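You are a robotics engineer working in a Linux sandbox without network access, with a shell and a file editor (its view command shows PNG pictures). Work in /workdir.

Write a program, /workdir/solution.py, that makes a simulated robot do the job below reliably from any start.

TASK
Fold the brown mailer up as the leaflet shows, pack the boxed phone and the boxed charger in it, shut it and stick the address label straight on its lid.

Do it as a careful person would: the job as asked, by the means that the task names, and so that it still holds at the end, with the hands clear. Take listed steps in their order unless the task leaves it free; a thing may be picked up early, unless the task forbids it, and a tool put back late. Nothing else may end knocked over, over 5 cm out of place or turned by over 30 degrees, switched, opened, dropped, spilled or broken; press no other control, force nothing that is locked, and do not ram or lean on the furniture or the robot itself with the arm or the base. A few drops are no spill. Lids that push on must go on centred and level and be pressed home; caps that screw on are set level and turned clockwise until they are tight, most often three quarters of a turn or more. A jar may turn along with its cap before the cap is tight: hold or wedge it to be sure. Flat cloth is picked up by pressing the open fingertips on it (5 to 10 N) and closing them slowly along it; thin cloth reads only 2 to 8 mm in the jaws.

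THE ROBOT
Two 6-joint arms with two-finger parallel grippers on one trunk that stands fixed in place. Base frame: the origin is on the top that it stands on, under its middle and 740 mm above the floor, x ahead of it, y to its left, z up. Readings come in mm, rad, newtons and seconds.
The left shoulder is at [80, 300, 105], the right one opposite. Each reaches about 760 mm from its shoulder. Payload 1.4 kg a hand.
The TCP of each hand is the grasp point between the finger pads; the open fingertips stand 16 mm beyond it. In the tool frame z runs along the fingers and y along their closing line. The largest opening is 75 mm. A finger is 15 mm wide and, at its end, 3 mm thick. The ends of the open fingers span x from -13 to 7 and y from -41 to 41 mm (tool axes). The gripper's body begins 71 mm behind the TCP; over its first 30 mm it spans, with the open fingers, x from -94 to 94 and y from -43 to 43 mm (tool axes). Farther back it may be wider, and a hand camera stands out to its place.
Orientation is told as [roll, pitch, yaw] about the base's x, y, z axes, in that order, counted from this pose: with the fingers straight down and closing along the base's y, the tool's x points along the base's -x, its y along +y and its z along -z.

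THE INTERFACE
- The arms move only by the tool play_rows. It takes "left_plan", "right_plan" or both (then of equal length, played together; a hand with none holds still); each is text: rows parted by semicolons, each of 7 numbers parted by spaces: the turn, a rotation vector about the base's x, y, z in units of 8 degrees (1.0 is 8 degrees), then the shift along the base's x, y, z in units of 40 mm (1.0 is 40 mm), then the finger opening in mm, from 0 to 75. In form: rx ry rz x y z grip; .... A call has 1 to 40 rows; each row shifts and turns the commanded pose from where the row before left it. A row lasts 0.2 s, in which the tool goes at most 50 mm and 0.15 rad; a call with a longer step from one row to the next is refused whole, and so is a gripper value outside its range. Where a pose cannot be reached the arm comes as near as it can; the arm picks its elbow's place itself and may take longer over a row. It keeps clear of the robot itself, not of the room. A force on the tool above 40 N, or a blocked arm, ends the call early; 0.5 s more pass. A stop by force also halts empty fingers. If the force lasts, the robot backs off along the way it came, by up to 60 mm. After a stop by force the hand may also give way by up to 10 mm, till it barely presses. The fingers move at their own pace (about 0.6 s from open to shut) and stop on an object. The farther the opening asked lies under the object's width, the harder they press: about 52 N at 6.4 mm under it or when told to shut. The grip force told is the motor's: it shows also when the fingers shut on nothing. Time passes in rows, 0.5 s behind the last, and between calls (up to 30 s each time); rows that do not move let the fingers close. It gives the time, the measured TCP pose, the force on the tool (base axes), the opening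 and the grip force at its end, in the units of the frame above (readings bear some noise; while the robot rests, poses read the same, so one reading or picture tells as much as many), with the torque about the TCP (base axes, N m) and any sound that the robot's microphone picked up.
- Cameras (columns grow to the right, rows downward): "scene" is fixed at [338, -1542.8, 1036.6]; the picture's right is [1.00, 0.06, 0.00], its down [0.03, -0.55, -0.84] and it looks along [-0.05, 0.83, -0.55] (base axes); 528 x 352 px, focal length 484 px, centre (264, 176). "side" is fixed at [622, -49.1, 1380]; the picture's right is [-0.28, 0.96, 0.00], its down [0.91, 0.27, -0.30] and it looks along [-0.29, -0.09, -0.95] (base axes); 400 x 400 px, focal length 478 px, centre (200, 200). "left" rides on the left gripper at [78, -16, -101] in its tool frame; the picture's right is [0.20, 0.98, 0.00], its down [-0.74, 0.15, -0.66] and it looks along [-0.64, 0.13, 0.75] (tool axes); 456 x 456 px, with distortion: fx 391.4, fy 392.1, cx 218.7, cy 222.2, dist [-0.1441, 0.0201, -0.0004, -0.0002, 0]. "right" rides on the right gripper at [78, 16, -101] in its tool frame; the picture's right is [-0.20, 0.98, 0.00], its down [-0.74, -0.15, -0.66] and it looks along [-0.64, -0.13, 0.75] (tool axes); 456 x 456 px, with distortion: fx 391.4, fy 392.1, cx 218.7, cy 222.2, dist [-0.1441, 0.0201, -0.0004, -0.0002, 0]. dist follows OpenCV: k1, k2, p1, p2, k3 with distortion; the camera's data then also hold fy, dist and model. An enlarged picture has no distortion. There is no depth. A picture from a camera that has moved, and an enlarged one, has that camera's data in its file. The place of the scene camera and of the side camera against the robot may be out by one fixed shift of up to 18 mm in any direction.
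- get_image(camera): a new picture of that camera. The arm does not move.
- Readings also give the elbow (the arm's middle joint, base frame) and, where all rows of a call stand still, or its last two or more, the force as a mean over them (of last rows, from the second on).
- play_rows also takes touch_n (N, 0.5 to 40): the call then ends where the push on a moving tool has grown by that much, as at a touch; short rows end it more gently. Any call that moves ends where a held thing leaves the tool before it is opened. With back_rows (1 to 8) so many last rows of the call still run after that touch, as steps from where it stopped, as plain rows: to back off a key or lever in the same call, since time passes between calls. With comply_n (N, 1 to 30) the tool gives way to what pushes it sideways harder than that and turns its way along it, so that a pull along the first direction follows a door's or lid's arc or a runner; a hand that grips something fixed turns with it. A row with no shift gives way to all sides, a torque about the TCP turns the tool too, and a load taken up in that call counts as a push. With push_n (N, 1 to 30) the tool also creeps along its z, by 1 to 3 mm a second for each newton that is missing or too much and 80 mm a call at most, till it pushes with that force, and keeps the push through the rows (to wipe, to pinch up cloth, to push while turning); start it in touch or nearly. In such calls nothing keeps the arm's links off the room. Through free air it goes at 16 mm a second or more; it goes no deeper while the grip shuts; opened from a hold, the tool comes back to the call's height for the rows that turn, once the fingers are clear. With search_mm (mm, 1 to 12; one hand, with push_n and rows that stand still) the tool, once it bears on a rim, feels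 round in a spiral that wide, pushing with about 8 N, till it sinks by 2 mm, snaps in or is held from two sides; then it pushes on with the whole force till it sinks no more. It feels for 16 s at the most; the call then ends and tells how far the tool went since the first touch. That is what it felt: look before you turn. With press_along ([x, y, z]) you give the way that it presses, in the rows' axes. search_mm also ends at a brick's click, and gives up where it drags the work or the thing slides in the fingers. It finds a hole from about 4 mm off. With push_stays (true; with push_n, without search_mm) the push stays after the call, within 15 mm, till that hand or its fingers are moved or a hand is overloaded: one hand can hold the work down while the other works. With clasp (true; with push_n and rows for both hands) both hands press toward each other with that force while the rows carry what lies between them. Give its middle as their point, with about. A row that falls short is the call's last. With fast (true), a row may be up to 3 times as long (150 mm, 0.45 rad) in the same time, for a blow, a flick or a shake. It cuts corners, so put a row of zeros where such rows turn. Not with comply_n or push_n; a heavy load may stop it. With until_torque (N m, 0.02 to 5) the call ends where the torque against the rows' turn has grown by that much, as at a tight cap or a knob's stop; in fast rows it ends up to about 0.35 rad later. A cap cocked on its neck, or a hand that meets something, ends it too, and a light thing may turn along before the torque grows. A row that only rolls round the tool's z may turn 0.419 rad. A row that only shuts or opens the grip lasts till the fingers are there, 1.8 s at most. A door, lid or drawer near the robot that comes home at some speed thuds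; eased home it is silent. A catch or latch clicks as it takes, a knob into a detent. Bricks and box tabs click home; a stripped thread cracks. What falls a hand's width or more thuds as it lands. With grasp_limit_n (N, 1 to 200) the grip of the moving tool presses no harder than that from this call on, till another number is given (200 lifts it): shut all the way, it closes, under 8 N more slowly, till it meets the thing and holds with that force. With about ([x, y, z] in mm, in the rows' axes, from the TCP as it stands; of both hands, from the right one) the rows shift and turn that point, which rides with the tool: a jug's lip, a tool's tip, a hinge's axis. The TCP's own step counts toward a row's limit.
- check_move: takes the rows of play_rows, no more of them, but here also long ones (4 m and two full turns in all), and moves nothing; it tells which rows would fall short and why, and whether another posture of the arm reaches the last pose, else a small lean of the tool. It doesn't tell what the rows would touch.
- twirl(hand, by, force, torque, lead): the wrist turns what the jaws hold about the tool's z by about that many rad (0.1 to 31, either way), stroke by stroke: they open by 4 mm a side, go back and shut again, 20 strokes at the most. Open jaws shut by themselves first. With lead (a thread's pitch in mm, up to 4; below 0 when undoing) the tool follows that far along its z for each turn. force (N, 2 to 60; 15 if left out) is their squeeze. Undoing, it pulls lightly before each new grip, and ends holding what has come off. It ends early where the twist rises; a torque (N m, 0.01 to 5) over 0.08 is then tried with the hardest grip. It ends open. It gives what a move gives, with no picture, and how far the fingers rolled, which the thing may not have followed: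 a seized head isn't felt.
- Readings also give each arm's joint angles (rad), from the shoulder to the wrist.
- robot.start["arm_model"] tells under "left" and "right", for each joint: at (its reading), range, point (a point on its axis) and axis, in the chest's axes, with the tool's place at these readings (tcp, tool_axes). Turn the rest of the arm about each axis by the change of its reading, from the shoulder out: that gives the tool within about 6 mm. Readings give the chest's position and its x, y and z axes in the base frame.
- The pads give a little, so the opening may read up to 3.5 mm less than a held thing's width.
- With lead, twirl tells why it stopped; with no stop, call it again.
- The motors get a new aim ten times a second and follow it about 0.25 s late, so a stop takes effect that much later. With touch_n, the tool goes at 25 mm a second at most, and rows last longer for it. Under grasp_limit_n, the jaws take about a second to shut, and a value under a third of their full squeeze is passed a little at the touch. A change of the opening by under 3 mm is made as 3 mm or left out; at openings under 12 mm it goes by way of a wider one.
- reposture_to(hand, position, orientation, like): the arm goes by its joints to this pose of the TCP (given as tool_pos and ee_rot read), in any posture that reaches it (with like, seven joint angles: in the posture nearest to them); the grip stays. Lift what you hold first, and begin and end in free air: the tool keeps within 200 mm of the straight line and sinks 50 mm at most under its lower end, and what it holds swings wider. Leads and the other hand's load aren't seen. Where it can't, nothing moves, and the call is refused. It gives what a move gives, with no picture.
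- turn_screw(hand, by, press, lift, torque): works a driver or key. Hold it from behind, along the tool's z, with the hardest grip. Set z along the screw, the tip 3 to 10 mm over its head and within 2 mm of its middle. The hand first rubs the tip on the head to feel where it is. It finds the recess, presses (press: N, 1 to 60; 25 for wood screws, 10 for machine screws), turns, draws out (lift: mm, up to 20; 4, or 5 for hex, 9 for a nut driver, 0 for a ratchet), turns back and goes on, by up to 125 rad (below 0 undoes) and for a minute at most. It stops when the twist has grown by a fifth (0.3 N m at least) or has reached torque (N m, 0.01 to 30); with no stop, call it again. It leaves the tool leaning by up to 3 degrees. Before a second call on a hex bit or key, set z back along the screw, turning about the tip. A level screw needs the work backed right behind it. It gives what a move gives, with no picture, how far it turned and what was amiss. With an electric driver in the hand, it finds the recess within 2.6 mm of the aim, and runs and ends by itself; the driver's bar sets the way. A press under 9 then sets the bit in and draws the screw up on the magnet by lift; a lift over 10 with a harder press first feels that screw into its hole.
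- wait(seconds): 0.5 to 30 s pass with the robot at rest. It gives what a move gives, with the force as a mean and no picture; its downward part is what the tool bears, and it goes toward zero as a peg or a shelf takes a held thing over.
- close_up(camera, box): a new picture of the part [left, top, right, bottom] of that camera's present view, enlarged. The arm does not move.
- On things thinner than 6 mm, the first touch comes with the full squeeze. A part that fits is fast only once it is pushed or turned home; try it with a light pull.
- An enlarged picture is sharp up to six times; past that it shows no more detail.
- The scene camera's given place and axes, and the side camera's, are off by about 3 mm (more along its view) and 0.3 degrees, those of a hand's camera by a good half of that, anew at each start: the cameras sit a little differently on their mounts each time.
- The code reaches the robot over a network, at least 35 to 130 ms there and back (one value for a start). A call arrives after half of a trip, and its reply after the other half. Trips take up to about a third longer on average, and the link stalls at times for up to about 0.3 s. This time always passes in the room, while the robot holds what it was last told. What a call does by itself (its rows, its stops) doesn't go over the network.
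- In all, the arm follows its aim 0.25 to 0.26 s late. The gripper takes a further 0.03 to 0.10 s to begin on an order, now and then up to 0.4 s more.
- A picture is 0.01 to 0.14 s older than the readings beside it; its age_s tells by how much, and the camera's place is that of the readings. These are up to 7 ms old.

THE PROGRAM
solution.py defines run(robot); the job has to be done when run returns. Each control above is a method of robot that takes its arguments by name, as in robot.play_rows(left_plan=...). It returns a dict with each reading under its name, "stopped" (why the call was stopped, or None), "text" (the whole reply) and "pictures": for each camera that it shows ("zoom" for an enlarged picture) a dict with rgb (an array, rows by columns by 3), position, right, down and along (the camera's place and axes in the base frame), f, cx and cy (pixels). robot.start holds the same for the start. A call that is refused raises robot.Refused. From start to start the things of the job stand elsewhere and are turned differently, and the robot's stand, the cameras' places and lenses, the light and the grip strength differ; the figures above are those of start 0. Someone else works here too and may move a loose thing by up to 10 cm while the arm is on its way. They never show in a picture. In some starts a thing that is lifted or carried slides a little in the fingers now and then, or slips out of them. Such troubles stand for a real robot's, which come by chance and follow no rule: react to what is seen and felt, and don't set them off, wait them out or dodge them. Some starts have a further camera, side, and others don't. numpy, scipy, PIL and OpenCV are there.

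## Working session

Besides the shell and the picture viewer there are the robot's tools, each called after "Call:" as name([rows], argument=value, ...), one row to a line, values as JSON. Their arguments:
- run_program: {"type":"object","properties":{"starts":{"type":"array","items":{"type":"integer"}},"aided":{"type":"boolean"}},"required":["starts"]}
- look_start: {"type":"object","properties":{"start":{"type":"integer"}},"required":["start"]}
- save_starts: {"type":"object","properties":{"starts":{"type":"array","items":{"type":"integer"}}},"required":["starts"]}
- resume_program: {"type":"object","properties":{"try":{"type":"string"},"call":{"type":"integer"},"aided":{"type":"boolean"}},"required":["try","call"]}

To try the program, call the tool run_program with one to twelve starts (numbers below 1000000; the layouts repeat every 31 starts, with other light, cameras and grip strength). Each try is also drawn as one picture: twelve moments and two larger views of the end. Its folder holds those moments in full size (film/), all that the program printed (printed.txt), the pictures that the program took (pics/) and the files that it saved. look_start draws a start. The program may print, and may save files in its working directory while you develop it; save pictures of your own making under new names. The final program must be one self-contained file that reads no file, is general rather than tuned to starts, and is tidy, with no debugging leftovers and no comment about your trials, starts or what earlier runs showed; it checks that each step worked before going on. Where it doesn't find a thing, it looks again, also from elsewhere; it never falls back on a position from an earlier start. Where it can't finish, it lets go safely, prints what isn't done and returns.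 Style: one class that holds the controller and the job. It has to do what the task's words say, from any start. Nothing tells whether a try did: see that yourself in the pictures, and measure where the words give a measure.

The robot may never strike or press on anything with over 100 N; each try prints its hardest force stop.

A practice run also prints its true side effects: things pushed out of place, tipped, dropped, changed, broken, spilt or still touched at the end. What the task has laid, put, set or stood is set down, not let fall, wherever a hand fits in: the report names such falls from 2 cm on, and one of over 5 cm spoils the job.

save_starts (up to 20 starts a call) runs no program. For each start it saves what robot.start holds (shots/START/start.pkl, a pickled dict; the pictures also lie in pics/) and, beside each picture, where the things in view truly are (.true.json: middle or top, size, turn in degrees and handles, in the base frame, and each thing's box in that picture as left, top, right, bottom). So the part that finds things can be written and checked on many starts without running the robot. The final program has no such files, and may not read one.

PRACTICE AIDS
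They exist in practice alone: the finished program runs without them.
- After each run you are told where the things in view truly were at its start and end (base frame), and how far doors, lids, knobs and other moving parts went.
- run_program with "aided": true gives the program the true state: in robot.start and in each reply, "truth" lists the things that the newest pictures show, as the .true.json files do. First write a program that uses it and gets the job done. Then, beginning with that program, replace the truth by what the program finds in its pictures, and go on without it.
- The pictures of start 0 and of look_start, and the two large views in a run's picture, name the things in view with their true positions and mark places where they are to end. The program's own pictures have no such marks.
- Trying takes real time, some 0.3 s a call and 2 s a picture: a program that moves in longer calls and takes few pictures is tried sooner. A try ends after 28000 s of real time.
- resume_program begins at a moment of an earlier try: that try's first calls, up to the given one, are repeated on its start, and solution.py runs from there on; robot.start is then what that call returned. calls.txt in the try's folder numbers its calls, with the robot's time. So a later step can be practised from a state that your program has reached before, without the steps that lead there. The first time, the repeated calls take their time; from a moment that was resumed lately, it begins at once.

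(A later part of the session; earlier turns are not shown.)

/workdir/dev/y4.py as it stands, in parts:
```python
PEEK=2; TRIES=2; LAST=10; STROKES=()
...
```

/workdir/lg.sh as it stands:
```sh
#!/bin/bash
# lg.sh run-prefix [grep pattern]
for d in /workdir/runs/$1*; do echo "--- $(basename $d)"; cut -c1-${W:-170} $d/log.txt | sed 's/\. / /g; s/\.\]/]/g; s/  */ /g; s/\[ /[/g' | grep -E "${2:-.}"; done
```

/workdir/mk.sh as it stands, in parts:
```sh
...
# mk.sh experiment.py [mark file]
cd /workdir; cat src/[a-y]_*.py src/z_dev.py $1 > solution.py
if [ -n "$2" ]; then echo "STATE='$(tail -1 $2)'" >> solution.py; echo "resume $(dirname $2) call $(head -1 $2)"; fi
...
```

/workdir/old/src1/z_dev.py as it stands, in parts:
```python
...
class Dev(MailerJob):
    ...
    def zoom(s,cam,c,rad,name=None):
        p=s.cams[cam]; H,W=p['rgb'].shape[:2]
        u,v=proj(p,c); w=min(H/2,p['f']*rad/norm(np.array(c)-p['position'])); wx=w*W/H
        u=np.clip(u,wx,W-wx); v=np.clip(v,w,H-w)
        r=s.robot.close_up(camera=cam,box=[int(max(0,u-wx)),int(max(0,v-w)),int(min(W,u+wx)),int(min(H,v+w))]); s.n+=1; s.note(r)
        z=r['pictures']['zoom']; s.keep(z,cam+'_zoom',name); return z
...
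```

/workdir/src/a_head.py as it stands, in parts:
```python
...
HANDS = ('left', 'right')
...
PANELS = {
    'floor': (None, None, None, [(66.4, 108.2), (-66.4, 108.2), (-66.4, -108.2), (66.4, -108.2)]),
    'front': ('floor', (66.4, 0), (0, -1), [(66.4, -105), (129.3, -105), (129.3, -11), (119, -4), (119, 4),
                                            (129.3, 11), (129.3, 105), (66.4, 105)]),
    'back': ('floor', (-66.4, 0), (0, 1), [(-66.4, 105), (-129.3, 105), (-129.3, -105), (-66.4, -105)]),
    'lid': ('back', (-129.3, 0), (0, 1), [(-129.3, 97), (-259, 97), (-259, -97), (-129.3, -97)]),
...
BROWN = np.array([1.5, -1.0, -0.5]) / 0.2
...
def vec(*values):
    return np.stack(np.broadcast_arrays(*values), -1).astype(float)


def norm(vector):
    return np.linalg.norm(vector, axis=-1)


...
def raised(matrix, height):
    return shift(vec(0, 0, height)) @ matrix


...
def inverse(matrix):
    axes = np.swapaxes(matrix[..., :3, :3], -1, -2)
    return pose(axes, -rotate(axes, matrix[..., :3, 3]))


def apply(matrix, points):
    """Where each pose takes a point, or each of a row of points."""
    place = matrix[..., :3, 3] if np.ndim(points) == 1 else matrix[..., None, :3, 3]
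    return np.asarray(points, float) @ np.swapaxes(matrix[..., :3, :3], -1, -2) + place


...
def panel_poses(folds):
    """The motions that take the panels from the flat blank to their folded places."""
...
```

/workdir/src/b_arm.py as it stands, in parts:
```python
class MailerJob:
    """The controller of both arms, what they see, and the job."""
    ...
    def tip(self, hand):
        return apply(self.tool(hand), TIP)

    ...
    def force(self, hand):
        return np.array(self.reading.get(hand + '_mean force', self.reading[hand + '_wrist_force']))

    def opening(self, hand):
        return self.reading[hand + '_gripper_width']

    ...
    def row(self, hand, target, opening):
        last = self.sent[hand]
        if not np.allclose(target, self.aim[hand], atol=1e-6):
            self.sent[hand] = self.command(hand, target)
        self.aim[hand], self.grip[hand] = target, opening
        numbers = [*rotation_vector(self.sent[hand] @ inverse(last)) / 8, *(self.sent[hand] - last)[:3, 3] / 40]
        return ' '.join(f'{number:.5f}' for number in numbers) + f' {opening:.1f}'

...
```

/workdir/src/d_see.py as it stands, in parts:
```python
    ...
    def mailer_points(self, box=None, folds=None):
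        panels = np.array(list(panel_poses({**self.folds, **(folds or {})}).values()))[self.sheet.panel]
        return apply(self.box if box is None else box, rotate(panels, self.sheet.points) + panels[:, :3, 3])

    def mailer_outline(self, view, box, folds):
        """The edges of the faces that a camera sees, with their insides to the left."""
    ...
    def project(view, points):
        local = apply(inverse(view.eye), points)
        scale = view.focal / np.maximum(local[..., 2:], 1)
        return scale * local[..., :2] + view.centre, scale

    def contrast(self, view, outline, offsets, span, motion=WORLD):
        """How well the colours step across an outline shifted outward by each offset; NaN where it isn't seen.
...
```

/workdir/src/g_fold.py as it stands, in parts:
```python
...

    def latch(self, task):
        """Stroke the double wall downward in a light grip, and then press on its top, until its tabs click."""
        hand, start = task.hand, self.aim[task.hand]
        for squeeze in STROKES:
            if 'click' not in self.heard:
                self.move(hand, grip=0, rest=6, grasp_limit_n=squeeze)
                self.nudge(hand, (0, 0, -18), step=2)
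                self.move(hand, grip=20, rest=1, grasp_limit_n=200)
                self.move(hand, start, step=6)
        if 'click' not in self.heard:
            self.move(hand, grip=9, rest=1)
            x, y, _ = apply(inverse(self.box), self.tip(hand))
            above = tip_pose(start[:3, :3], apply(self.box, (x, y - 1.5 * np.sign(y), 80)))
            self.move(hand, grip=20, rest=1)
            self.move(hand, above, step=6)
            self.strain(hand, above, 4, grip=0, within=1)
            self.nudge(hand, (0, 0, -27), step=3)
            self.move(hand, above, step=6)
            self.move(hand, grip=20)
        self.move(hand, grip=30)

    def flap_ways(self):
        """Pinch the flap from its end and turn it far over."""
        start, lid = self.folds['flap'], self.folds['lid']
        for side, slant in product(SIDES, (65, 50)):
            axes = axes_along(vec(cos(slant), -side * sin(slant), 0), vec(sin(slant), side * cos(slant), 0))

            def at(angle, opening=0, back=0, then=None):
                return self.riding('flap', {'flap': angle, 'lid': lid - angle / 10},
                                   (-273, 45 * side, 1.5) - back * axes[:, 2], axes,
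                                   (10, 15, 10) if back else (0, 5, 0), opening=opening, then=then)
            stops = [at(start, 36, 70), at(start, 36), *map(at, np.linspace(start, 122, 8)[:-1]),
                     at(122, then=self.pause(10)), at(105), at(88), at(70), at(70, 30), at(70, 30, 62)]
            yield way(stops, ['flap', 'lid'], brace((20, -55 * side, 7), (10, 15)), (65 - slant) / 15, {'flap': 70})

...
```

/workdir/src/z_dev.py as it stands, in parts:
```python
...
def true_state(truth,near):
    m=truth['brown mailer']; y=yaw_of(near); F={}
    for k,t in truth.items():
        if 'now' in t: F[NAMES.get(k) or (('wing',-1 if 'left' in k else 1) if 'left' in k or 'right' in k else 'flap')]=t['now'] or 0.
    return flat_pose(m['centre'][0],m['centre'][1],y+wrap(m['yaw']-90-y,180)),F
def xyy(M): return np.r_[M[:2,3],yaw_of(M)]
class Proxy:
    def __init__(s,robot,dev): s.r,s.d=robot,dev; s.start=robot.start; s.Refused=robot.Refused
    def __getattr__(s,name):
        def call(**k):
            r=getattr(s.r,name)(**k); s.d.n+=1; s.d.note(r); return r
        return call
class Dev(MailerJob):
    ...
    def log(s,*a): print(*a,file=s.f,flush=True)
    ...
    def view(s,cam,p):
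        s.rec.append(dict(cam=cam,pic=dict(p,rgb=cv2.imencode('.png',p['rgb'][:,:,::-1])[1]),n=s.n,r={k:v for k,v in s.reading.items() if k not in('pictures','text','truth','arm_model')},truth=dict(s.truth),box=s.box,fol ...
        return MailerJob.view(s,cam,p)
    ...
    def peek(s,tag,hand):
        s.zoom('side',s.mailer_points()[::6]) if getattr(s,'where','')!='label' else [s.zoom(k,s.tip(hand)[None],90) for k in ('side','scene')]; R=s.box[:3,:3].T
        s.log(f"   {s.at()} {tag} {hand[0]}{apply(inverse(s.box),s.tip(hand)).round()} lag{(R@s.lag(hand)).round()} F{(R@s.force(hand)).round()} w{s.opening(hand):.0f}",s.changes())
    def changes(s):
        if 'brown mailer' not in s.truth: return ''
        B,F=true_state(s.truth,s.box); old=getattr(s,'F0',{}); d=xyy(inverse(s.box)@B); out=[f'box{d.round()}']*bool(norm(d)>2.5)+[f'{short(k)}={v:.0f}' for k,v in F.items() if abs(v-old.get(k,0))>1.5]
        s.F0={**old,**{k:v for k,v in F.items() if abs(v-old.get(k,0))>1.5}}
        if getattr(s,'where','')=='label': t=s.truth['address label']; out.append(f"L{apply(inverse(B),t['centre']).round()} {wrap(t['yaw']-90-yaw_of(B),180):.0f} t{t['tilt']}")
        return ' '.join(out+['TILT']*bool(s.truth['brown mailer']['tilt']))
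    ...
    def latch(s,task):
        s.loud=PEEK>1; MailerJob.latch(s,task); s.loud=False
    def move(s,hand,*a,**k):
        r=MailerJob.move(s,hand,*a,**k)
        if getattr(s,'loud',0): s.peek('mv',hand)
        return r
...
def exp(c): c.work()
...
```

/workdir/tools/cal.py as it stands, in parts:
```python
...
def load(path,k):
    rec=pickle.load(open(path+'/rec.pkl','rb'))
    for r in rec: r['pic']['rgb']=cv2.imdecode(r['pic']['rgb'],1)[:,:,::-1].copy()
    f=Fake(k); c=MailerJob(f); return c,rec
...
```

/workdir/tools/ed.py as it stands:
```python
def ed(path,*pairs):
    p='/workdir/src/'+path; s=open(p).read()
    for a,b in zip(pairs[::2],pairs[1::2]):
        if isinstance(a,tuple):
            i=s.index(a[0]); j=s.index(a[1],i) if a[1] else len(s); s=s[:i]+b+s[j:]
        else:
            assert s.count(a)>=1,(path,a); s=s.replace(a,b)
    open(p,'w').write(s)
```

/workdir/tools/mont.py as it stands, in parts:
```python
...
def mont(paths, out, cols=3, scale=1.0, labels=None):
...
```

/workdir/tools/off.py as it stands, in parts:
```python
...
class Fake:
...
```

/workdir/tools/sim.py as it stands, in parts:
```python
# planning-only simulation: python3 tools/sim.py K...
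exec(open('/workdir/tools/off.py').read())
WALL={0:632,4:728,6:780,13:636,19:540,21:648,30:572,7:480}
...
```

Call:
resume_program(try="078_start0", call=271, aided=true)

```text
start 0: the program ran to its end; ended at 808 s after 121 calls; force stops 0; side effects: none; picture: runs/084_start0/film.png
truly, at the start (base frame, mm): brown mailer middle [233.0, -131.0, 2.0], turned 70.0 degrees; boxed phone middle [309.0, -468.0, 9.0], turned 90.0 degrees; brown mailer inside top [229.0, -130.0, 3.0], turned 70.0 degrees; boxed charger middle [186.0, -474.0, 10.0], turned -100.0 degrees; address label middle [240.0, 216.0, 75.0], turned 83.0 degrees; brown mailer left front ear middle [278.0, -291.0, 2.0], turned to -0.0 degrees (shut 90.0, open 0.0); brown mailer front wall middle [325.0, -164.0, 2.0], turned to 0.0 degrees (shut 90.0, open 0.0); label feeder middle [202.0, 221.0, 38.0], turned 83.0 degrees; brown mailer left outer wall middle [185.0, -263.0, 2.0], turned to 0.0 degrees (shut 90.0, open 0.0); brown mailer left wall top middle [174.0, -296.0, 2.0], turned to 0.0 degrees (shut 90.0, open 0.0); brown mailer left inner wall middle [162.0, -328.0, 2.0], turned to 0.0 degrees (shut 90.0, open 0.0); brown mailer right inner wall middle [303.0, 66.0, 2.0], turned to 0.0 degrees (shut 90.0, open 0.0); brown mailer right front ear middle [369.0, -37.0, 2.0], turned to -0.0 degrees (shut 90.0, open 0.0); brown mailer right wall top middle [291.0, 34.0, 2.0], turned to 0.0 degrees (shut 90.0, open 0.0); brown mailer left back ear middle [96.0, -225.0, 2.0], turned to 0.0 degrees (shut 90.0, open 0.0); brown mailer right outer wall middle [280.0, 1.0, 2.0], turned to 0.0 degrees (shut 90.0, open 0.0)
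truly, at the end (base frame, mm): brown mailer middle [307.0, -238.0, 2.0], turned -116.0 degrees; boxed phone middle [309.0, -468.0, 9.0], turned 90.0 degrees; brown mailer inside top [310.0, -240.0, 3.0], turned -116.0 degrees; boxed charger middle [186.0, -474.0, 10.0], turned -100.0 degrees; address label middle [240.0, 216.0, 75.0], turned 83.0 degrees; brown mailer tuck flap middle [433.0, -300.0, 203.0], turned to -1.0 degrees (shut 90.0, open 0.0); brown mailer right lid wing middle [341.0, -389.0, 123.0], turned to 0.2 degrees (shut 90.0, open 0.0); brown mailer lid middle [394.0, -280.0, 122.0], turned to -28.5 degrees (shut 90.0, open 0.0); label feeder middle [202.0, 221.0, 38.0], turned 83.0 degrees; brown mailer right wall top middle [260.0, -332.0, 65.0], turned to 79.8 degrees (shut 90.0, open 0.0); brown mailer right inner wall middle [262.0, -329.0, 35.0], turned to 99.5 degrees (shut 90.0, open 0.0); brown mailer right outer wall middle [259.0, -335.0, 33.0], turned to 89.7 degrees (shut 90.0, open 0.0); brown mailer back wall middle [366.0, -267.0, 33.0], turned to 90.4 degrees (shut 90.0, open 0.0); brown mailer left lid wing middle [447.0, -172.0, 123.0], turned to -0.1 degrees (shut 90.0, open 0.0); brown mailer front wall middle [247.0, -209.0, 33.0], turned to 90.9 degrees (shut 90.0, open 0.0); brown mailer left wall top middle [353.0, -143.0, 66.0], turned to 69.5 degrees (shut 90.0, open 0.0)
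truly, parts that move: brown mailer left front ear turns from 90 (shut) to 0 (open) degrees: -0 at the start, -0 to 97.8 on the way, 89.6 at the end; brown mailer front wall turns from 90 (shut) to 0 (open) degrees: 0 at the start, 0 to 91.2 on the way, 90.9 at the end; brown mailer left outer wall turns from 90 (shut) to 0 (open) degrees: 0 at the start, 0 to 90.4 on the way, 89.9 at the end; brown mailer left wall top turns from 90 (shut) to 0 (open) degrees: 0 at the start, 0 to 99.2 on the way, 69.5 at the end; brown mailer left inner wall turns from 90 (shut) to 0 (open) degrees: 0 at the start, -0.1 to 114.4 on the way, 108.7 at the end; brown mailer right inner wall turns from 90 (shut) to 0 (open) degrees: 0 at the start, 0 to 99.5 on the way, 99.5 at the end; brown mailer right front ear turns from 90 (shut) to 0 (open) degrees: -0 at the start, -0 to -0 on the way, -0 at the end; brown mailer right wall top turns from 90 (shut) to 0 (open) degrees: 0 at the start, 0 to 79.8 on the way, 79.8 at the end
```

```bash
cd /workdir; ./lg.sh 084
```

```text
--- 084_start0
== 10 roll a side wall in #272 644s
#272 644s carry r[67 25 36] to [310 -244 153]
 T#281 665s [308 -241 153] err [1 -3 0] 
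#281 665s do l cost 0.6/0.0 hold [30 25 7] z [0 0 -1]
 hold F [0.2 -4.5 21.1]
 >> #304 717s stopped in row 3 (left hand): the held thing left the tool
 #309 721s s23 l[19 -107 23] lag[-4 1 7] F[2 -1 -3] w9 fe-=90 o-=90 r-=69 i-=111
 >> #313 725s stopped in row 2 (left hand): the held thing left the tool
 #315 726s mv l[16 -106 34] lag[-1 0 1] F[-6 5 1] w9 be-=90
 #316 726s mv l[16 -106 34] lag[-1 0 1] F[-6 5 1] w9 
 #318 727s mv l[14 -105 36] lag[1 -1 -2] F[3 -2 -1] w20 i-=109
 #320 729s mv l[16 -105 82] lag[-0 -0 -2] F[5 -4 -2] w20 
 #322 730s mv l[17 -105 78] lag[-1 -0 1] F[-3 3 2] w0 
 #324 731s mv l[15 -104 81] lag[0 -1 -1] F[8 -5 -3] w0 
 #326 732s mv l[18 -106 78] lag[-2 0 1] F[-6 4 2] w0 
 #328 735s mv l[18 -107 68] lag[-2 1 -16] F[4 -2 21] w0 
 #330 736s mv l[15 -104 82] lag[1 -0 -2] F[6 -4 -2] w0 
 #332 738s mv l[15 -104 83] lag[1 -1 -3] F[1 -0 -0] w20 
 #334 739s mv l[15 -104 83] lag[1 -1 -3] F[0 -1 -0] w30 
 #335 739s s24 l[15 -104 83] lag[1 -1 -3] F[0 -1 -0] w30 
 T#343 750s [307 -238 154] err [1 -3 -1] fe-=90(+8) o-=90 r-=69(+12) i-=109(-10)
#343 750s do l cost 0.5/0.0 hold [30 25 7] z [0 0 -1]
 hold F [0.3 -2.7 20.9]
 #367 784s mv l[13 -106 33] lag[2 0 1] F[1 -1 -0] w9 
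 #369 786s mv l[14 -106 33] lag[2 0 2] F[0 0 0] w20 
 #371 788s mv l[11 -105 80] lag[3 1 -0] F[8 -5 -3] w20 
 #373 789s mv l[13 -104 78] lag[2 1 2] F[1 -1 -1] w0 
 #375 790s mv l[13 -104 81] lag[3 0 1] F[4 -2 -2] w0 
 #377 791s mv l[14 -105 79] lag[2 1 2] F[-7 5 2] w0 
 #379 794s mv l[16 -106 68] lag[0 2 -14] F[6 -3 18] w0 
 #381 795s mv l[11 -105 80] lag[3 1 -0] F[7 -5 -3] w0 
 #383 797s mv l[11 -104 81] lag[2 0 -1] F[-0 0 0] w20 
 #385 798s mv l[11 -104 81] lag[2 0 -1] F[-0 0 0] w30 
 T#392 808s [307 -238 154] r-=70(+12) i-=109(-10)
EXC KeyboardInterrupt() exp:1739>work:1608>carry_out:1725>carry_out:1601>roll:1356>follow:1712
end #392 808s real 218 cpu 9
```

```bash
cd /workdir; python3 - <<'E'
exec(open('tools/ed.py').read())
ed('g_fold.py',("    def latch(self","    def flap_ways"),'''    def latch(self, task):
        """Stroke the double wall downward in a light grip until its tabs click."""
        hand, start = task.hand, self.aim[task.hand]
        for squeeze, lift in ((4, 0), (2, 0), (3, 4), (1, 0), (7, 4), (2, 0)):
            if 'click' in self.heard:
                break
            self.move(hand, grip=0, rest=6, grasp_limit_n=squeeze)
            self.move(hand, raised(start, lift), raised(start, -20), step=2)
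            self.move(hand, grip=18, rest=2, grasp_limit_n=200)
            self.move(hand, start, step=6)

''')
p='src/z_dev.py'; s=open(p).read()
s=s.replace("""        s.loud=PEEK>1; MailerJob.latch(s,task); s.loud=False""","""        s.loud='latch'; s.trace=[]; s.brief(task.hand); MailerJob.latch(s,task); s.loud=False
        if len(s.trace)>5: s.log('   latch',' | '.join(s.trace))
    def brief(s,hand): s.trace.append(f"{apply(inverse(s.box),s.tip(hand))[1:].round()} F{s.force(hand)[2]:.0f} w{s.opening(hand):.1f}")""")
s=s.replace("""        if getattr(s,'loud',0): s.peek('mv',hand)""","""        if getattr(s,'loud',0)=='latch':
            s.brief(hand)
            if len(s.trace)%4==3 and 'click' not in s.heard and 'brown mailer' in s.truth: s.zoom('side',s.mailer_points()[::6]); s.trace.append(s.changes()); s.trace[-2:]=[' '.join(s.trace[-2:])]
        elif getattr(s,'loud',0): s.peek('mv',hand)""")
open(p,'w').write(s)
E
cat tools/off.py; python3 - <<'E'
import pickle,glob,collections
n=0
for d in sorted(glob.glob('/workdir/runs/0[6-8]*')):
    try: R=pickle.load(open(d+'/rec.pkl','rb'))
    except Exception as e: continue
    c=collections.Counter(r['cam'] for r in R)
    if d[-12:]>'' and int(d.split('/')[-1][:3])>=64: print(d.split('/')[-1],dict(c),end='; ')
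E
```

```text
import glob,pickle,sys,os,json,time
exec(compile(''.join(open(f).read() for f in sorted(glob.glob('/workdir/src/[a-y]_*.py'))),'SRC','exec'))
np.set_printoptions(precision=1, suppress=True, linewidth=200)
sys.path.insert(0,'/workdir/tools')
from mont import mont
class Fake:
    def __init__(s,k): s.start=pickle.load(open(f'/workdir/shots/{k}/start.pkl','rb'))
def truth(s):
    th={}
    for c in ['scene','side','left','right']:
        for t in json.load(open(f'/workdir/shots/{s}/pics/000_{c}.true.json'))['things']: th[t['name']]=t
    return th
064_start0 {'scene': 1, 'right': 1, 'left': 1, 'side': 1}; 064_start1 {'scene': 1, 'right': 1, 'left': 1, 'side': 1}; 064_start5 {'scene': 1, 'right': 1, 'left': 1, 'side': 1}; 065_start0 {'scene': 7, 'right': 9, 'left': 9, 'side': 11}; 065_start1 {'scene': 8, 'right': 9, 'left': 9, 'side': 8}; 065_start2 {'scene': 18, 'right': 9, 'left': 9, 'side': 52}; 065_start5 {'scene': 8, 'right': 9, 'left': 9, 'side': 8}; 066_start1 {'scene': 9, 'right': 9, 'left': 9, 'side': 13}; 066_start2 {'scene': 18, 'right': 9, 'left': 9, 'side': 92}; 066_start28 {'scene': 19, 'right': 9, 'left': 9, 'side': 55}; 066_start3 {'scene': 20, 'right': 9, 'left': 9, 'side': 77}; 067_start2 {'side': 87, 'scene': 12}; 068_start2 {'side': 5, 'scene': 1}; 069_start2 {'side': 47, 'scene': 7}; 070_start2 {'side': 48, 'scene': 11}; 071_start2 {'side': 9, 'scene': 3}; 072_start2 {'side': 8, 'scene': 2}; 073_start6 {}; 074_start6 {}; 075_start2 {'side': 21, 'scene': 6, 'right': 3}; 076_start2 {'side': 12, 'scene': 3}; 077_start2 {'side': 14, 'scene': 14, 'right': 1}; 078_start0 {'scene': 31, 'right': 11, 'left': 9, 'side': 31}; 078_start1 {'scene': 20, 'right': 9, 'left': 9, 'side': 21}; 078_start3 {'scene': 30, 'right': 11, 'left': 9, 'side': 31}; 078_start4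 {'scene': 29, 'right': 10, 'left': 12, 'side': 29}; 078_start6 {'scene': 32, 'right': 10, 'left': 11, 'side': 32}; 078_start7 {'scene': 31, 'right': 12, 'left': 9, 'side': 32}; 078_start8 {'scene': 37, 'right': 11, 'left': 9, 'side': 40}; 078_start9 {'scene': 32, 'right': 11, 'left': 9, 'side': 34}; 079_start3 {'side': 12, 'scene': 1}; 080_start3 {'side': 11, 'scene': 2}; 081_start0 {'side': 16, 'scene': 2}; 082_start9 {'side': 4, 'scene': 1}; 083_start0 {'side': 15, 'scene': 2}; 084_start0 {'side': 26, 'scene': 3}; 
```

```bash
cd /workdir; cat > tools/looks.py <<'E'
# looks(): recorded looks with prior and truth
exec(open('/workdir/tools/off.py').read())
src=open('/workdir/src/z_dev.py').read(); exec(src[src.index('SKIP='):src.index('class Proxy')])
def looks(pats):
    out=[]
    for pat in pats:
      for d in sorted(glob.glob('/workdir/runs/'+pat+'*')):
        try: R=pickle.load(open(d+'/rec.pkl','rb'))
        except Exception: continue
        for a,b in zip(R,R[1:]):
            if a['cam']=='side' and b['cam']=='scene' and b['n']==a['n']+1 and a['things'] and 'brown mailer' in b['truth'] and a['pic']['f']>500 and norm(a['box']-b['box']).max()<1e-6:
                out.append(Record(run=d.split('/')[-1],k=int(d.split('start')[-1]),n=b['n'],recs=[a,b]))
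    return out
CACHE={}
def load(L,cams=('side','scene')):
    a=L.recs[-1]
    if L.k not in CACHE: CACHE[L.k]=MailerJob(Fake(L.k))
    c=CACHE[L.k]; c.reading=a['r']; c.errors=a['err']; c.box=a['box']; c.folds=dict(a['folds']); c.things=dict(a['things']); c.edge=a['edge']
    c.load=dict.fromkeys(HANDS,np.zeros((0,4)))
    views=[c.view(r['cam'],dict(r['pic'],rgb=cv2.imdecode(r['pic']['rgb'],1)[:,:,::-1].copy())) for r in L.recs if r['cam'] in cams]
    B,F=true_state(a['truth'],c.box); fresh={k for k in true_state({k:t for k,t in a['truth'].items() if t['at']>=a['n']-1 or k=='brown mailer'},c.box)[1]}
    return c,views,B,{**c.folds,**F},fresh
def draw(c,view,box,folds,gain=None):
    im=np.nan_to_num(np.exp(view.colour)-6,nan=60).clip(0,255).astype(np.uint8)[:,:,::-1].copy()
    o=c.mailer_outline(view,box,folds); p=c.project(view,o.points)[0]
    st=np.nanmax(np.nan_to_num(c.contrast(view,o,np.linspace(-1.5,1.5,5),2.0)[0],nan=-9),1)
    for q,s,seen,sh in zip(p,st,o.seen,o.shade):
        if seen and s>-9: cv2.circle(im,tuple(int(v) for v in q),2,((0,255,0) if not sh else (255,255,0)) if s>0.5 else ((0,0,255) if not sh else (255,0,255)),-1)
    return im
E
cat > /tmp/v1.py <<'E'
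exec(open('/workdir/tools/looks.py').read())
Ls=looks(['078_start7']); print(len(Ls),len(looks(['065','066','067','069','07','08'])))
ims=[];T=[]
for L in [Ls[i] for i in (3,8,13,19,22,24)]:
    c,views,B,F,fresh=load(L)
    for v in views:
        im=draw(c,v,B,F); ims.append(cv2.resize(im,None,fx=520/im.shape[0],fy=520/im.shape[0],interpolation=cv2.INTER_AREA)); T.append(f'{L.n}')
ims=[np.hstack(ims[i:i+2]) for i in range(0,len(ims),2)]
print(ims[0].shape,[v.colour.shape for v in views])
mont(ims,'/workdir/view/a.png',2,0.8,T[::2])
E
OMP_NUM_THREADS=1 python3 /tmp/v1.py
```

```text
28 370
(520, 1300, 3) [(800, 800, 3), (704, 1056, 3)]
```

View /workdir/view/a.png

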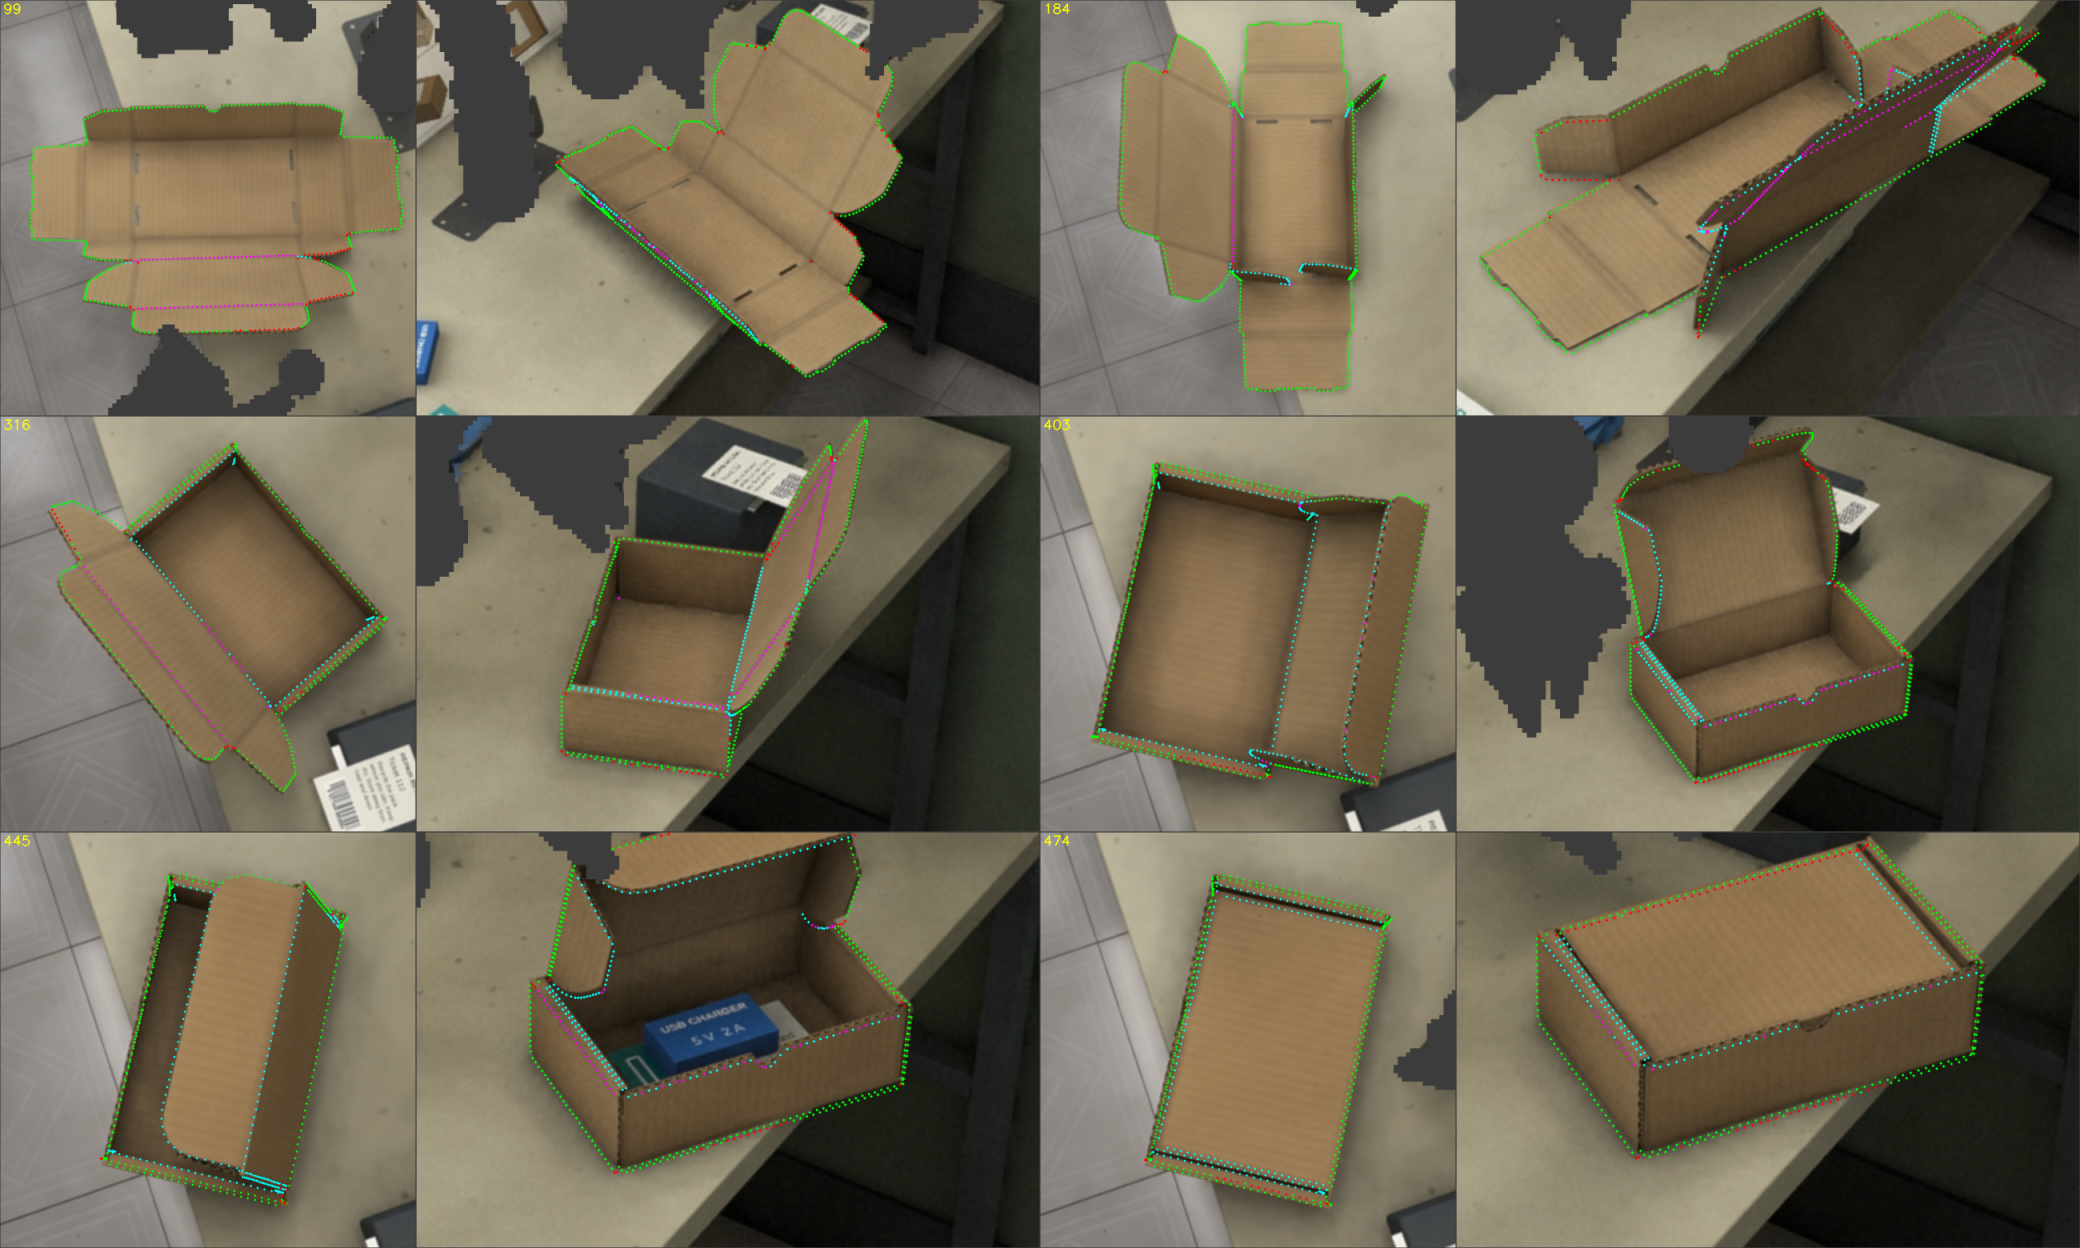

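```bash
cd /workdir; grep -h -E "^  (at|edge)" runs/07[5-8]*/log.txt runs/06[56]*/log.txt | sed 's/\. / /g; s/\.\]/]/g; s/  */ /g; s/\[ /[/g' | cut -c1-130; grep -E "err \[ *-?([2-9][0-9]|1[5-9])|err \[[ -.0-9]* -?([2-9][0-9])\." runs/06[5-9]*/log.txt runs/07*/log.txt | cut -c6-140 | sed 's/\. / /g; s/\.\]/]/g; s/  */ /g; s/\[ /[/g'; ls runs/078_start0; cat runs/078_start0/printed.txt | head
```

```text
 at phone [-33 -43 -2] charger [0 0 0] label [0 0 0]
 at phone [0 0 0] charger [0 0 0] label [0 0 0]
 at charger [0 0 0] label [0 0 0]
 at label [0 0 0]
 edge 414 wall 544 phone [-2 2.3 0.2] charger [-0.1 -0.4 0.7] label [0.1 1.8 -0.7]
 at phone [0 0 -0] charger [0 0 0] label [0 0 0]
 at charger [0 0 0] label [0 0 0]
 edge 418 wall 436 phone [0.2 1.2 0 ] charger [3.2 1 1.9] label [0.3 1.6 1.4]
 edge 414 wall 435 phone [-2.1 0.9 0.6] charger [0.9 -0.6 0.7] label [-0.4 1.1 -0.8]
 at phone [0 0 0] charger [0 0 0] label [0 0 0]
 at charger [0 0 0] label [0 0 0]
 edge 415 wall 735 phone [1.7 0.4 -0.1] charger [0.5 -0.3 0.4]
 at phone [0 0 0] charger [0 0 -0] label [0 0 0]
 at charger [0 0 -0] label [0 0 0]
 at charger [0 0 -0] label [0 0 0]
 at charger [0 0 -0] label [0 0 0]
 edge 367 wall 783 phone [1.3 -1.5 0.1] charger [4.7 0.6 0.2] label [2.1 -0.6 1.9]
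 at phone [0 0 0] charger [0 0 0] label [0 0 0]
 at charger [0 0 0] label [0 0 0]
 at label [0 0 0]
 edge 415 wall 437 phone [-0.5 1.4 0.6] charger [2.7 0.1 1.4] label [-0.5 0.9 0.6]
 at phone [0 0 0] charger [0 0 0] label [0 0 0]
 at charger [0 0 0] label [0 0 0]
 at label [0 0 0]
 edge 415 wall 438 phone [-2.3 1.1 0.4] charger [0.4 1.6 0.7] label [0.1 1.6 0.5]
 at phone [0 0 0] charger [0 0 -0] label [0 0 0]
 at charger [0 0 -0] label [0 0 0]
 edge 417 wall 436 phone [-1.7 0 -0.9] charger [0.8 2.3 -0.2] label [-0.7 1.7 0.5]
 at phone [0 0 0] charger [0 0 0] label [0 0 0]
 at charger [0 0 0] label [0 0 0]
 edge 414 wall 537 phone [-1.9 2.2 0.2] charger [1 -0.8 2.4] label [0 1.5 -0.7]
 edge 418 wall 436 phone [0.2 1.4 0.1] charger [2.8 1.1 -0.2] label [0.6 0.6 -0.3]
 edge 414 wall 437 phone [-1.4 1.9 0.1] charger [2.8 1.3 2.3] label [0.4 1.6 -0.7]
 edge 423 wall 436 phone [1.4 2.1 1.3] charger [5.5 2.3 2 ] label [1.4 -0.3 -0.6]
 edge 418 wall 436 phone [0.3 1.5 0 ] charger [3.1 1.2 1.7] label [0.4 1.8 1.4]
 edge 414 wall 436 phone [-1.4 1.9 0.1] charger [2.7 0.9 2.8] label [0.4 1.4 -0.8]
 edge 415 wall 435 phone [1.1 0.3 0.4] charger [3.5 -1.7 0.7] label [-3.1 0.3 1.4]
 edge 414 wall 435 phone [-1.9 1 0.7] charger [0.9 -0.3 1.1] label [-0.4 1.1 -0.9]
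065_start1/log.txt: T#56 123s [315 -231 2] err [6.8 4.4 28.6] 
065_start1/log.txt: T#65 149s [325 -235 2] err [1.7 4.1 30.1] 
065_start1/log.txt: T#76 178s [329 -241 3] err [-5.7 7 28.7] 
065_start1/log.txt: T#96 233s [355 -233 4] err [-3.8 9.1 20.4] 
065_start2/log.txt: T#61 118s [296 -231 29] err [15.9 -6.9 -1.1] 
065_start2/log.txt: T#116 255s [321 -247 -102] err [16 43 1] front=60 back=39(+51) lid=61(-83) be+=0(-38) be-=0(-38)
065_start2/log.txt: T#245 553s [313 -165 -34] err [16 4 -10] front=81(+8) back=84 lid=-8 fe+=89(-9) be+=89 w+=38(-38) o+=8
065_start2/log.txt: T#249 557s [313 -165 -34] err [16 4 -10] front=82(+7) back=82 lid=-8 fe+=89(-9) be+=89 w+=56(-56) o+=8
065_start2/log.txt: T#253 560s [313 -165 -34] err [16 4 -10] front=82(+6) back=82 lid=-8 fe+=90(-9) be+=90 w+=70(-70) o+=9
065_start2/log.txt: T#258 565s [313 -165 -34] err [16 4 -10] front=83(+6) back=83 lid=-8 fe+=90(-10) be+=90 w+=77(-77) o+=
065_start5/log.txt: T#52 119s [336 -167 -8] err [-8.5 7 -20.5] 
065_start5/log.txt: T#71 167s [353 -174 -8] err [-0.6 7.2 29.9] 
065_start5/log.txt: T#80 192s [358 -198 -6] err [-4.9 23.2 27.6] 
065_start5/log.txt: T#90 218s [364 -223 -5] err [-6 25.7 28.5] 
066_start1/log.txt: T#115 264s [324 -365 -94] err [24 69 -3] back=25(+65) lid=60(-82) be+=0(-38) be-=0(-38)
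066_start1/log.txt: T#142 336s [336 -328 -97] err [15 72 2] back=28(+62) lid=58(-80) be+=0(-38) be-=0(-38)
066_start2/log.txt: T#103 247s [309 -244 -108] err [30 67 5] front=58 back=25(+65) lid=58(-80) be+=0(-38) be-=0(-38)
066_start2/log.txt: T#135 321s [334 -166 -128] err [-14 23 20] back=39(+51) lid=58(-80) be+=0(-38) be-=0(-38)
066_start28/log.txt: T#69 148s [298 -255 14] err [-1 27 14] 
066_start28/log.txt: T#128 306s [340 -390 -101] err [0 71 -5] back=36(+54) lid=17(-39) be+=0(-38) be-=0(-38)
066_start3/log.txt: T#116 253s [348 -271 -106] err [-6 59 1] back=42(+48) lid=10(-32) be+=0(-38) be-=0(-38)
066_start3/log.txt: T#145 326s [367 -308 -110] err [-19 37 4] back=78(+12) lid=-26 be+=-11(-27) be-=-11(-27)
066_start3/log.txt: T#200 434s [397 -341 -103] err [-21 20 -5] back=82(+10) be+=-24(-11) be-=-24(-11)
070_start2/log.txt: T#423 906s [260 -51 -158] err [-23 22 -27] lid=-13(-18) flap=55(+7) w-=7(+85)
075_start2/log.txt: T#537 1123s [608 41 -18] err [-230 -44 60] TILT 132 lid=-26(+116) flap=58(+32)
078_start0/log.txt: T#61 129s [345 -94 -19] err [38 20 -2] 
078_start3/log.txt: T#64 125s [352 -153 28] err [16 -3 -1] 
078_start3/log.txt: T#124 276s [291 -237 -117] err [16 50 5] back=52(+40) lid=1(-29) be+=0(-38) be-=0(-38)
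078_start4/log.txt: T#65 130s [315 122 -10] err [15 -1 -6] 
078_start4/log.txt: T#378 957s [319 79 174] err [0 -23 23] lid=-8(-26) flap=48(+24) w+=16(+76)
078_start6/log.txt: T#55 107s [255 172 15] err [6 20 -2] 
078_start7/log.txt: T#61 124s [331 -227 -37] err [31 -2 1] 
078_start8/log.txt: T#59 134s [308 -227 -23] err [16 12 -3] 
078_start8/log.txt: T#125 289s [310 -256 -104] err [10 22 2] back=76(+16) lid=-21(-7) flap=-36(+37) be+=-1(-37) be-=-1(-37)
calls.txt
film
film.png
log.txt
mark_01.txt
mark_02.txt
mark_03.txt
mark_04.txt
mark_05.txt
mark_06.txt
mark_07.txt
mark_08.txt
mark_09.txt
mark_10.txt
mark_11.txt
mark_12.txt
mark_13.txt
mark_14.txt
mark_15.txt
mark_16.txt
pics
printed.txt
rec.pkl
solution.py
```

```bash
cd /workdir; cat > /tmp/v2.py <<'E'
exec(open('/workdir/tools/looks.py').read())
ims=[];T=[]
for pat,i in(('078_start0',20),('078_start3',14),('078_start4',22),('078_start6',24),('078_start8',10),('078_start9',22),('066_start28',6),('070_start2',5)):
    L=looks([pat])[i]
    c,views,B,F,fresh=load(L); row=[]
    for v in views:
        val=v.colour@BROWN
        mask=np.zeros(val.shape,np.uint8)
        for (name,(*_,cs)),P in zip(PANELS.items(),panel_poses(F).values()):
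            cv2.fillPoly(mask,[np.int32(c.project(v,apply(B@P,vec(*np.transpose(cs),1.5)))[0])],1)
        inside=cv2.erode(mask,np.ones((9,9)))>0; out=cv2.dilate(mask,np.ones((9,9)))==0
        print(pat,v.camera,np.nanpercentile(val[inside],[2,10,50,90,98]).round(2).tolist(),np.nanpercentile(val[out],[2,50,90,98]).round(2).tolist())
        lev=np.nanmedian(val[inside])
        im=cv2.applyColorMap(np.uint8(np.nan_to_num((val-lev+1.5)/3*255).clip(0,255)),cv2.COLORMAP_JET)
        row.append(cv2.resize(im,None,fx=300/im.shape[0],fy=300/im.shape[0],interpolation=cv2.INTER_AREA))
    ims.append(np.hstack(row)); T.append(pat)
mont(ims,'/workdir/view/a.png',2,1.0,T)
E
OMP_NUM_THREADS=1 python3 /tmp/v2.py
```

```text
078_start0 side [2.21, 2.31, 2.46, 2.8, 3.25] [-0.2, 0.87, 1.13, 1.22]
078_start0 scene [2.27, 2.34, 2.58, 2.83, 2.99] [-0.19, 0.2, 1.2, 1.25]
078_start3 side [1.84, 1.91, 2.03, 2.15, 2.83] [0.02, 0.6, 0.77, 0.82]
078_start3 scene [1.93, 2.02, 2.14, 2.65, 2.79] [-0.45, -0.01, 0.93, 0.98]
078_start4 side [-3.13, 0.28, 2.15, 2.56, 2.79] [0.39, 0.69, 0.82, 0.98]
078_start4 scene [-2.27, 0.37, 2.29, 3.2, 3.45] [-0.37, 0.75, 0.97, 2.05]
078_start6 side [-5.94, 0.56, 1.43, 1.59, 1.92] [-0.53, -0.07, 0.01, 0.09]
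078_start6 scene [-3.06, 1.45, 1.73, 2.06, 2.14] [-0.6, 0.19, 0.3, 0.37]
078_start8 side [2.09, 2.16, 2.28, 2.42, 2.77] [0.45, 0.92, 1.11, 1.16]
078_start8 scene [1.2, 1.28, 1.39, 1.56, 1.89] [-1.0, -0.24, 0.16, 0.29]
078_start9 side [1.74, 1.82, 1.92, 2.17, 2.35] [-0.63, 0.09, 0.62, 0.67]
078_start9 scene [2.01, 2.09, 2.32, 2.61, 2.72] [-0.33, -0.04, 0.88, 0.93]
066_start28 side [1.58, 1.64, 1.72, 1.82, 2.04] [-0.77, 0.33, 0.51, 0.54]
066_start28 scene [1.82, 1.89, 1.98, 2.11, 2.41] [-0.49, -0.07, 0.76, 0.81]
070_start2 side [1.75, 1.8, 1.94, 2.21, 3.29] [0.03, 0.57, 0.68, 0.75]
070_start2 scene [2.0, 2.13, 2.63, 2.92, 3.11] [-0.1, 1.02, 1.26, 1.52]
```

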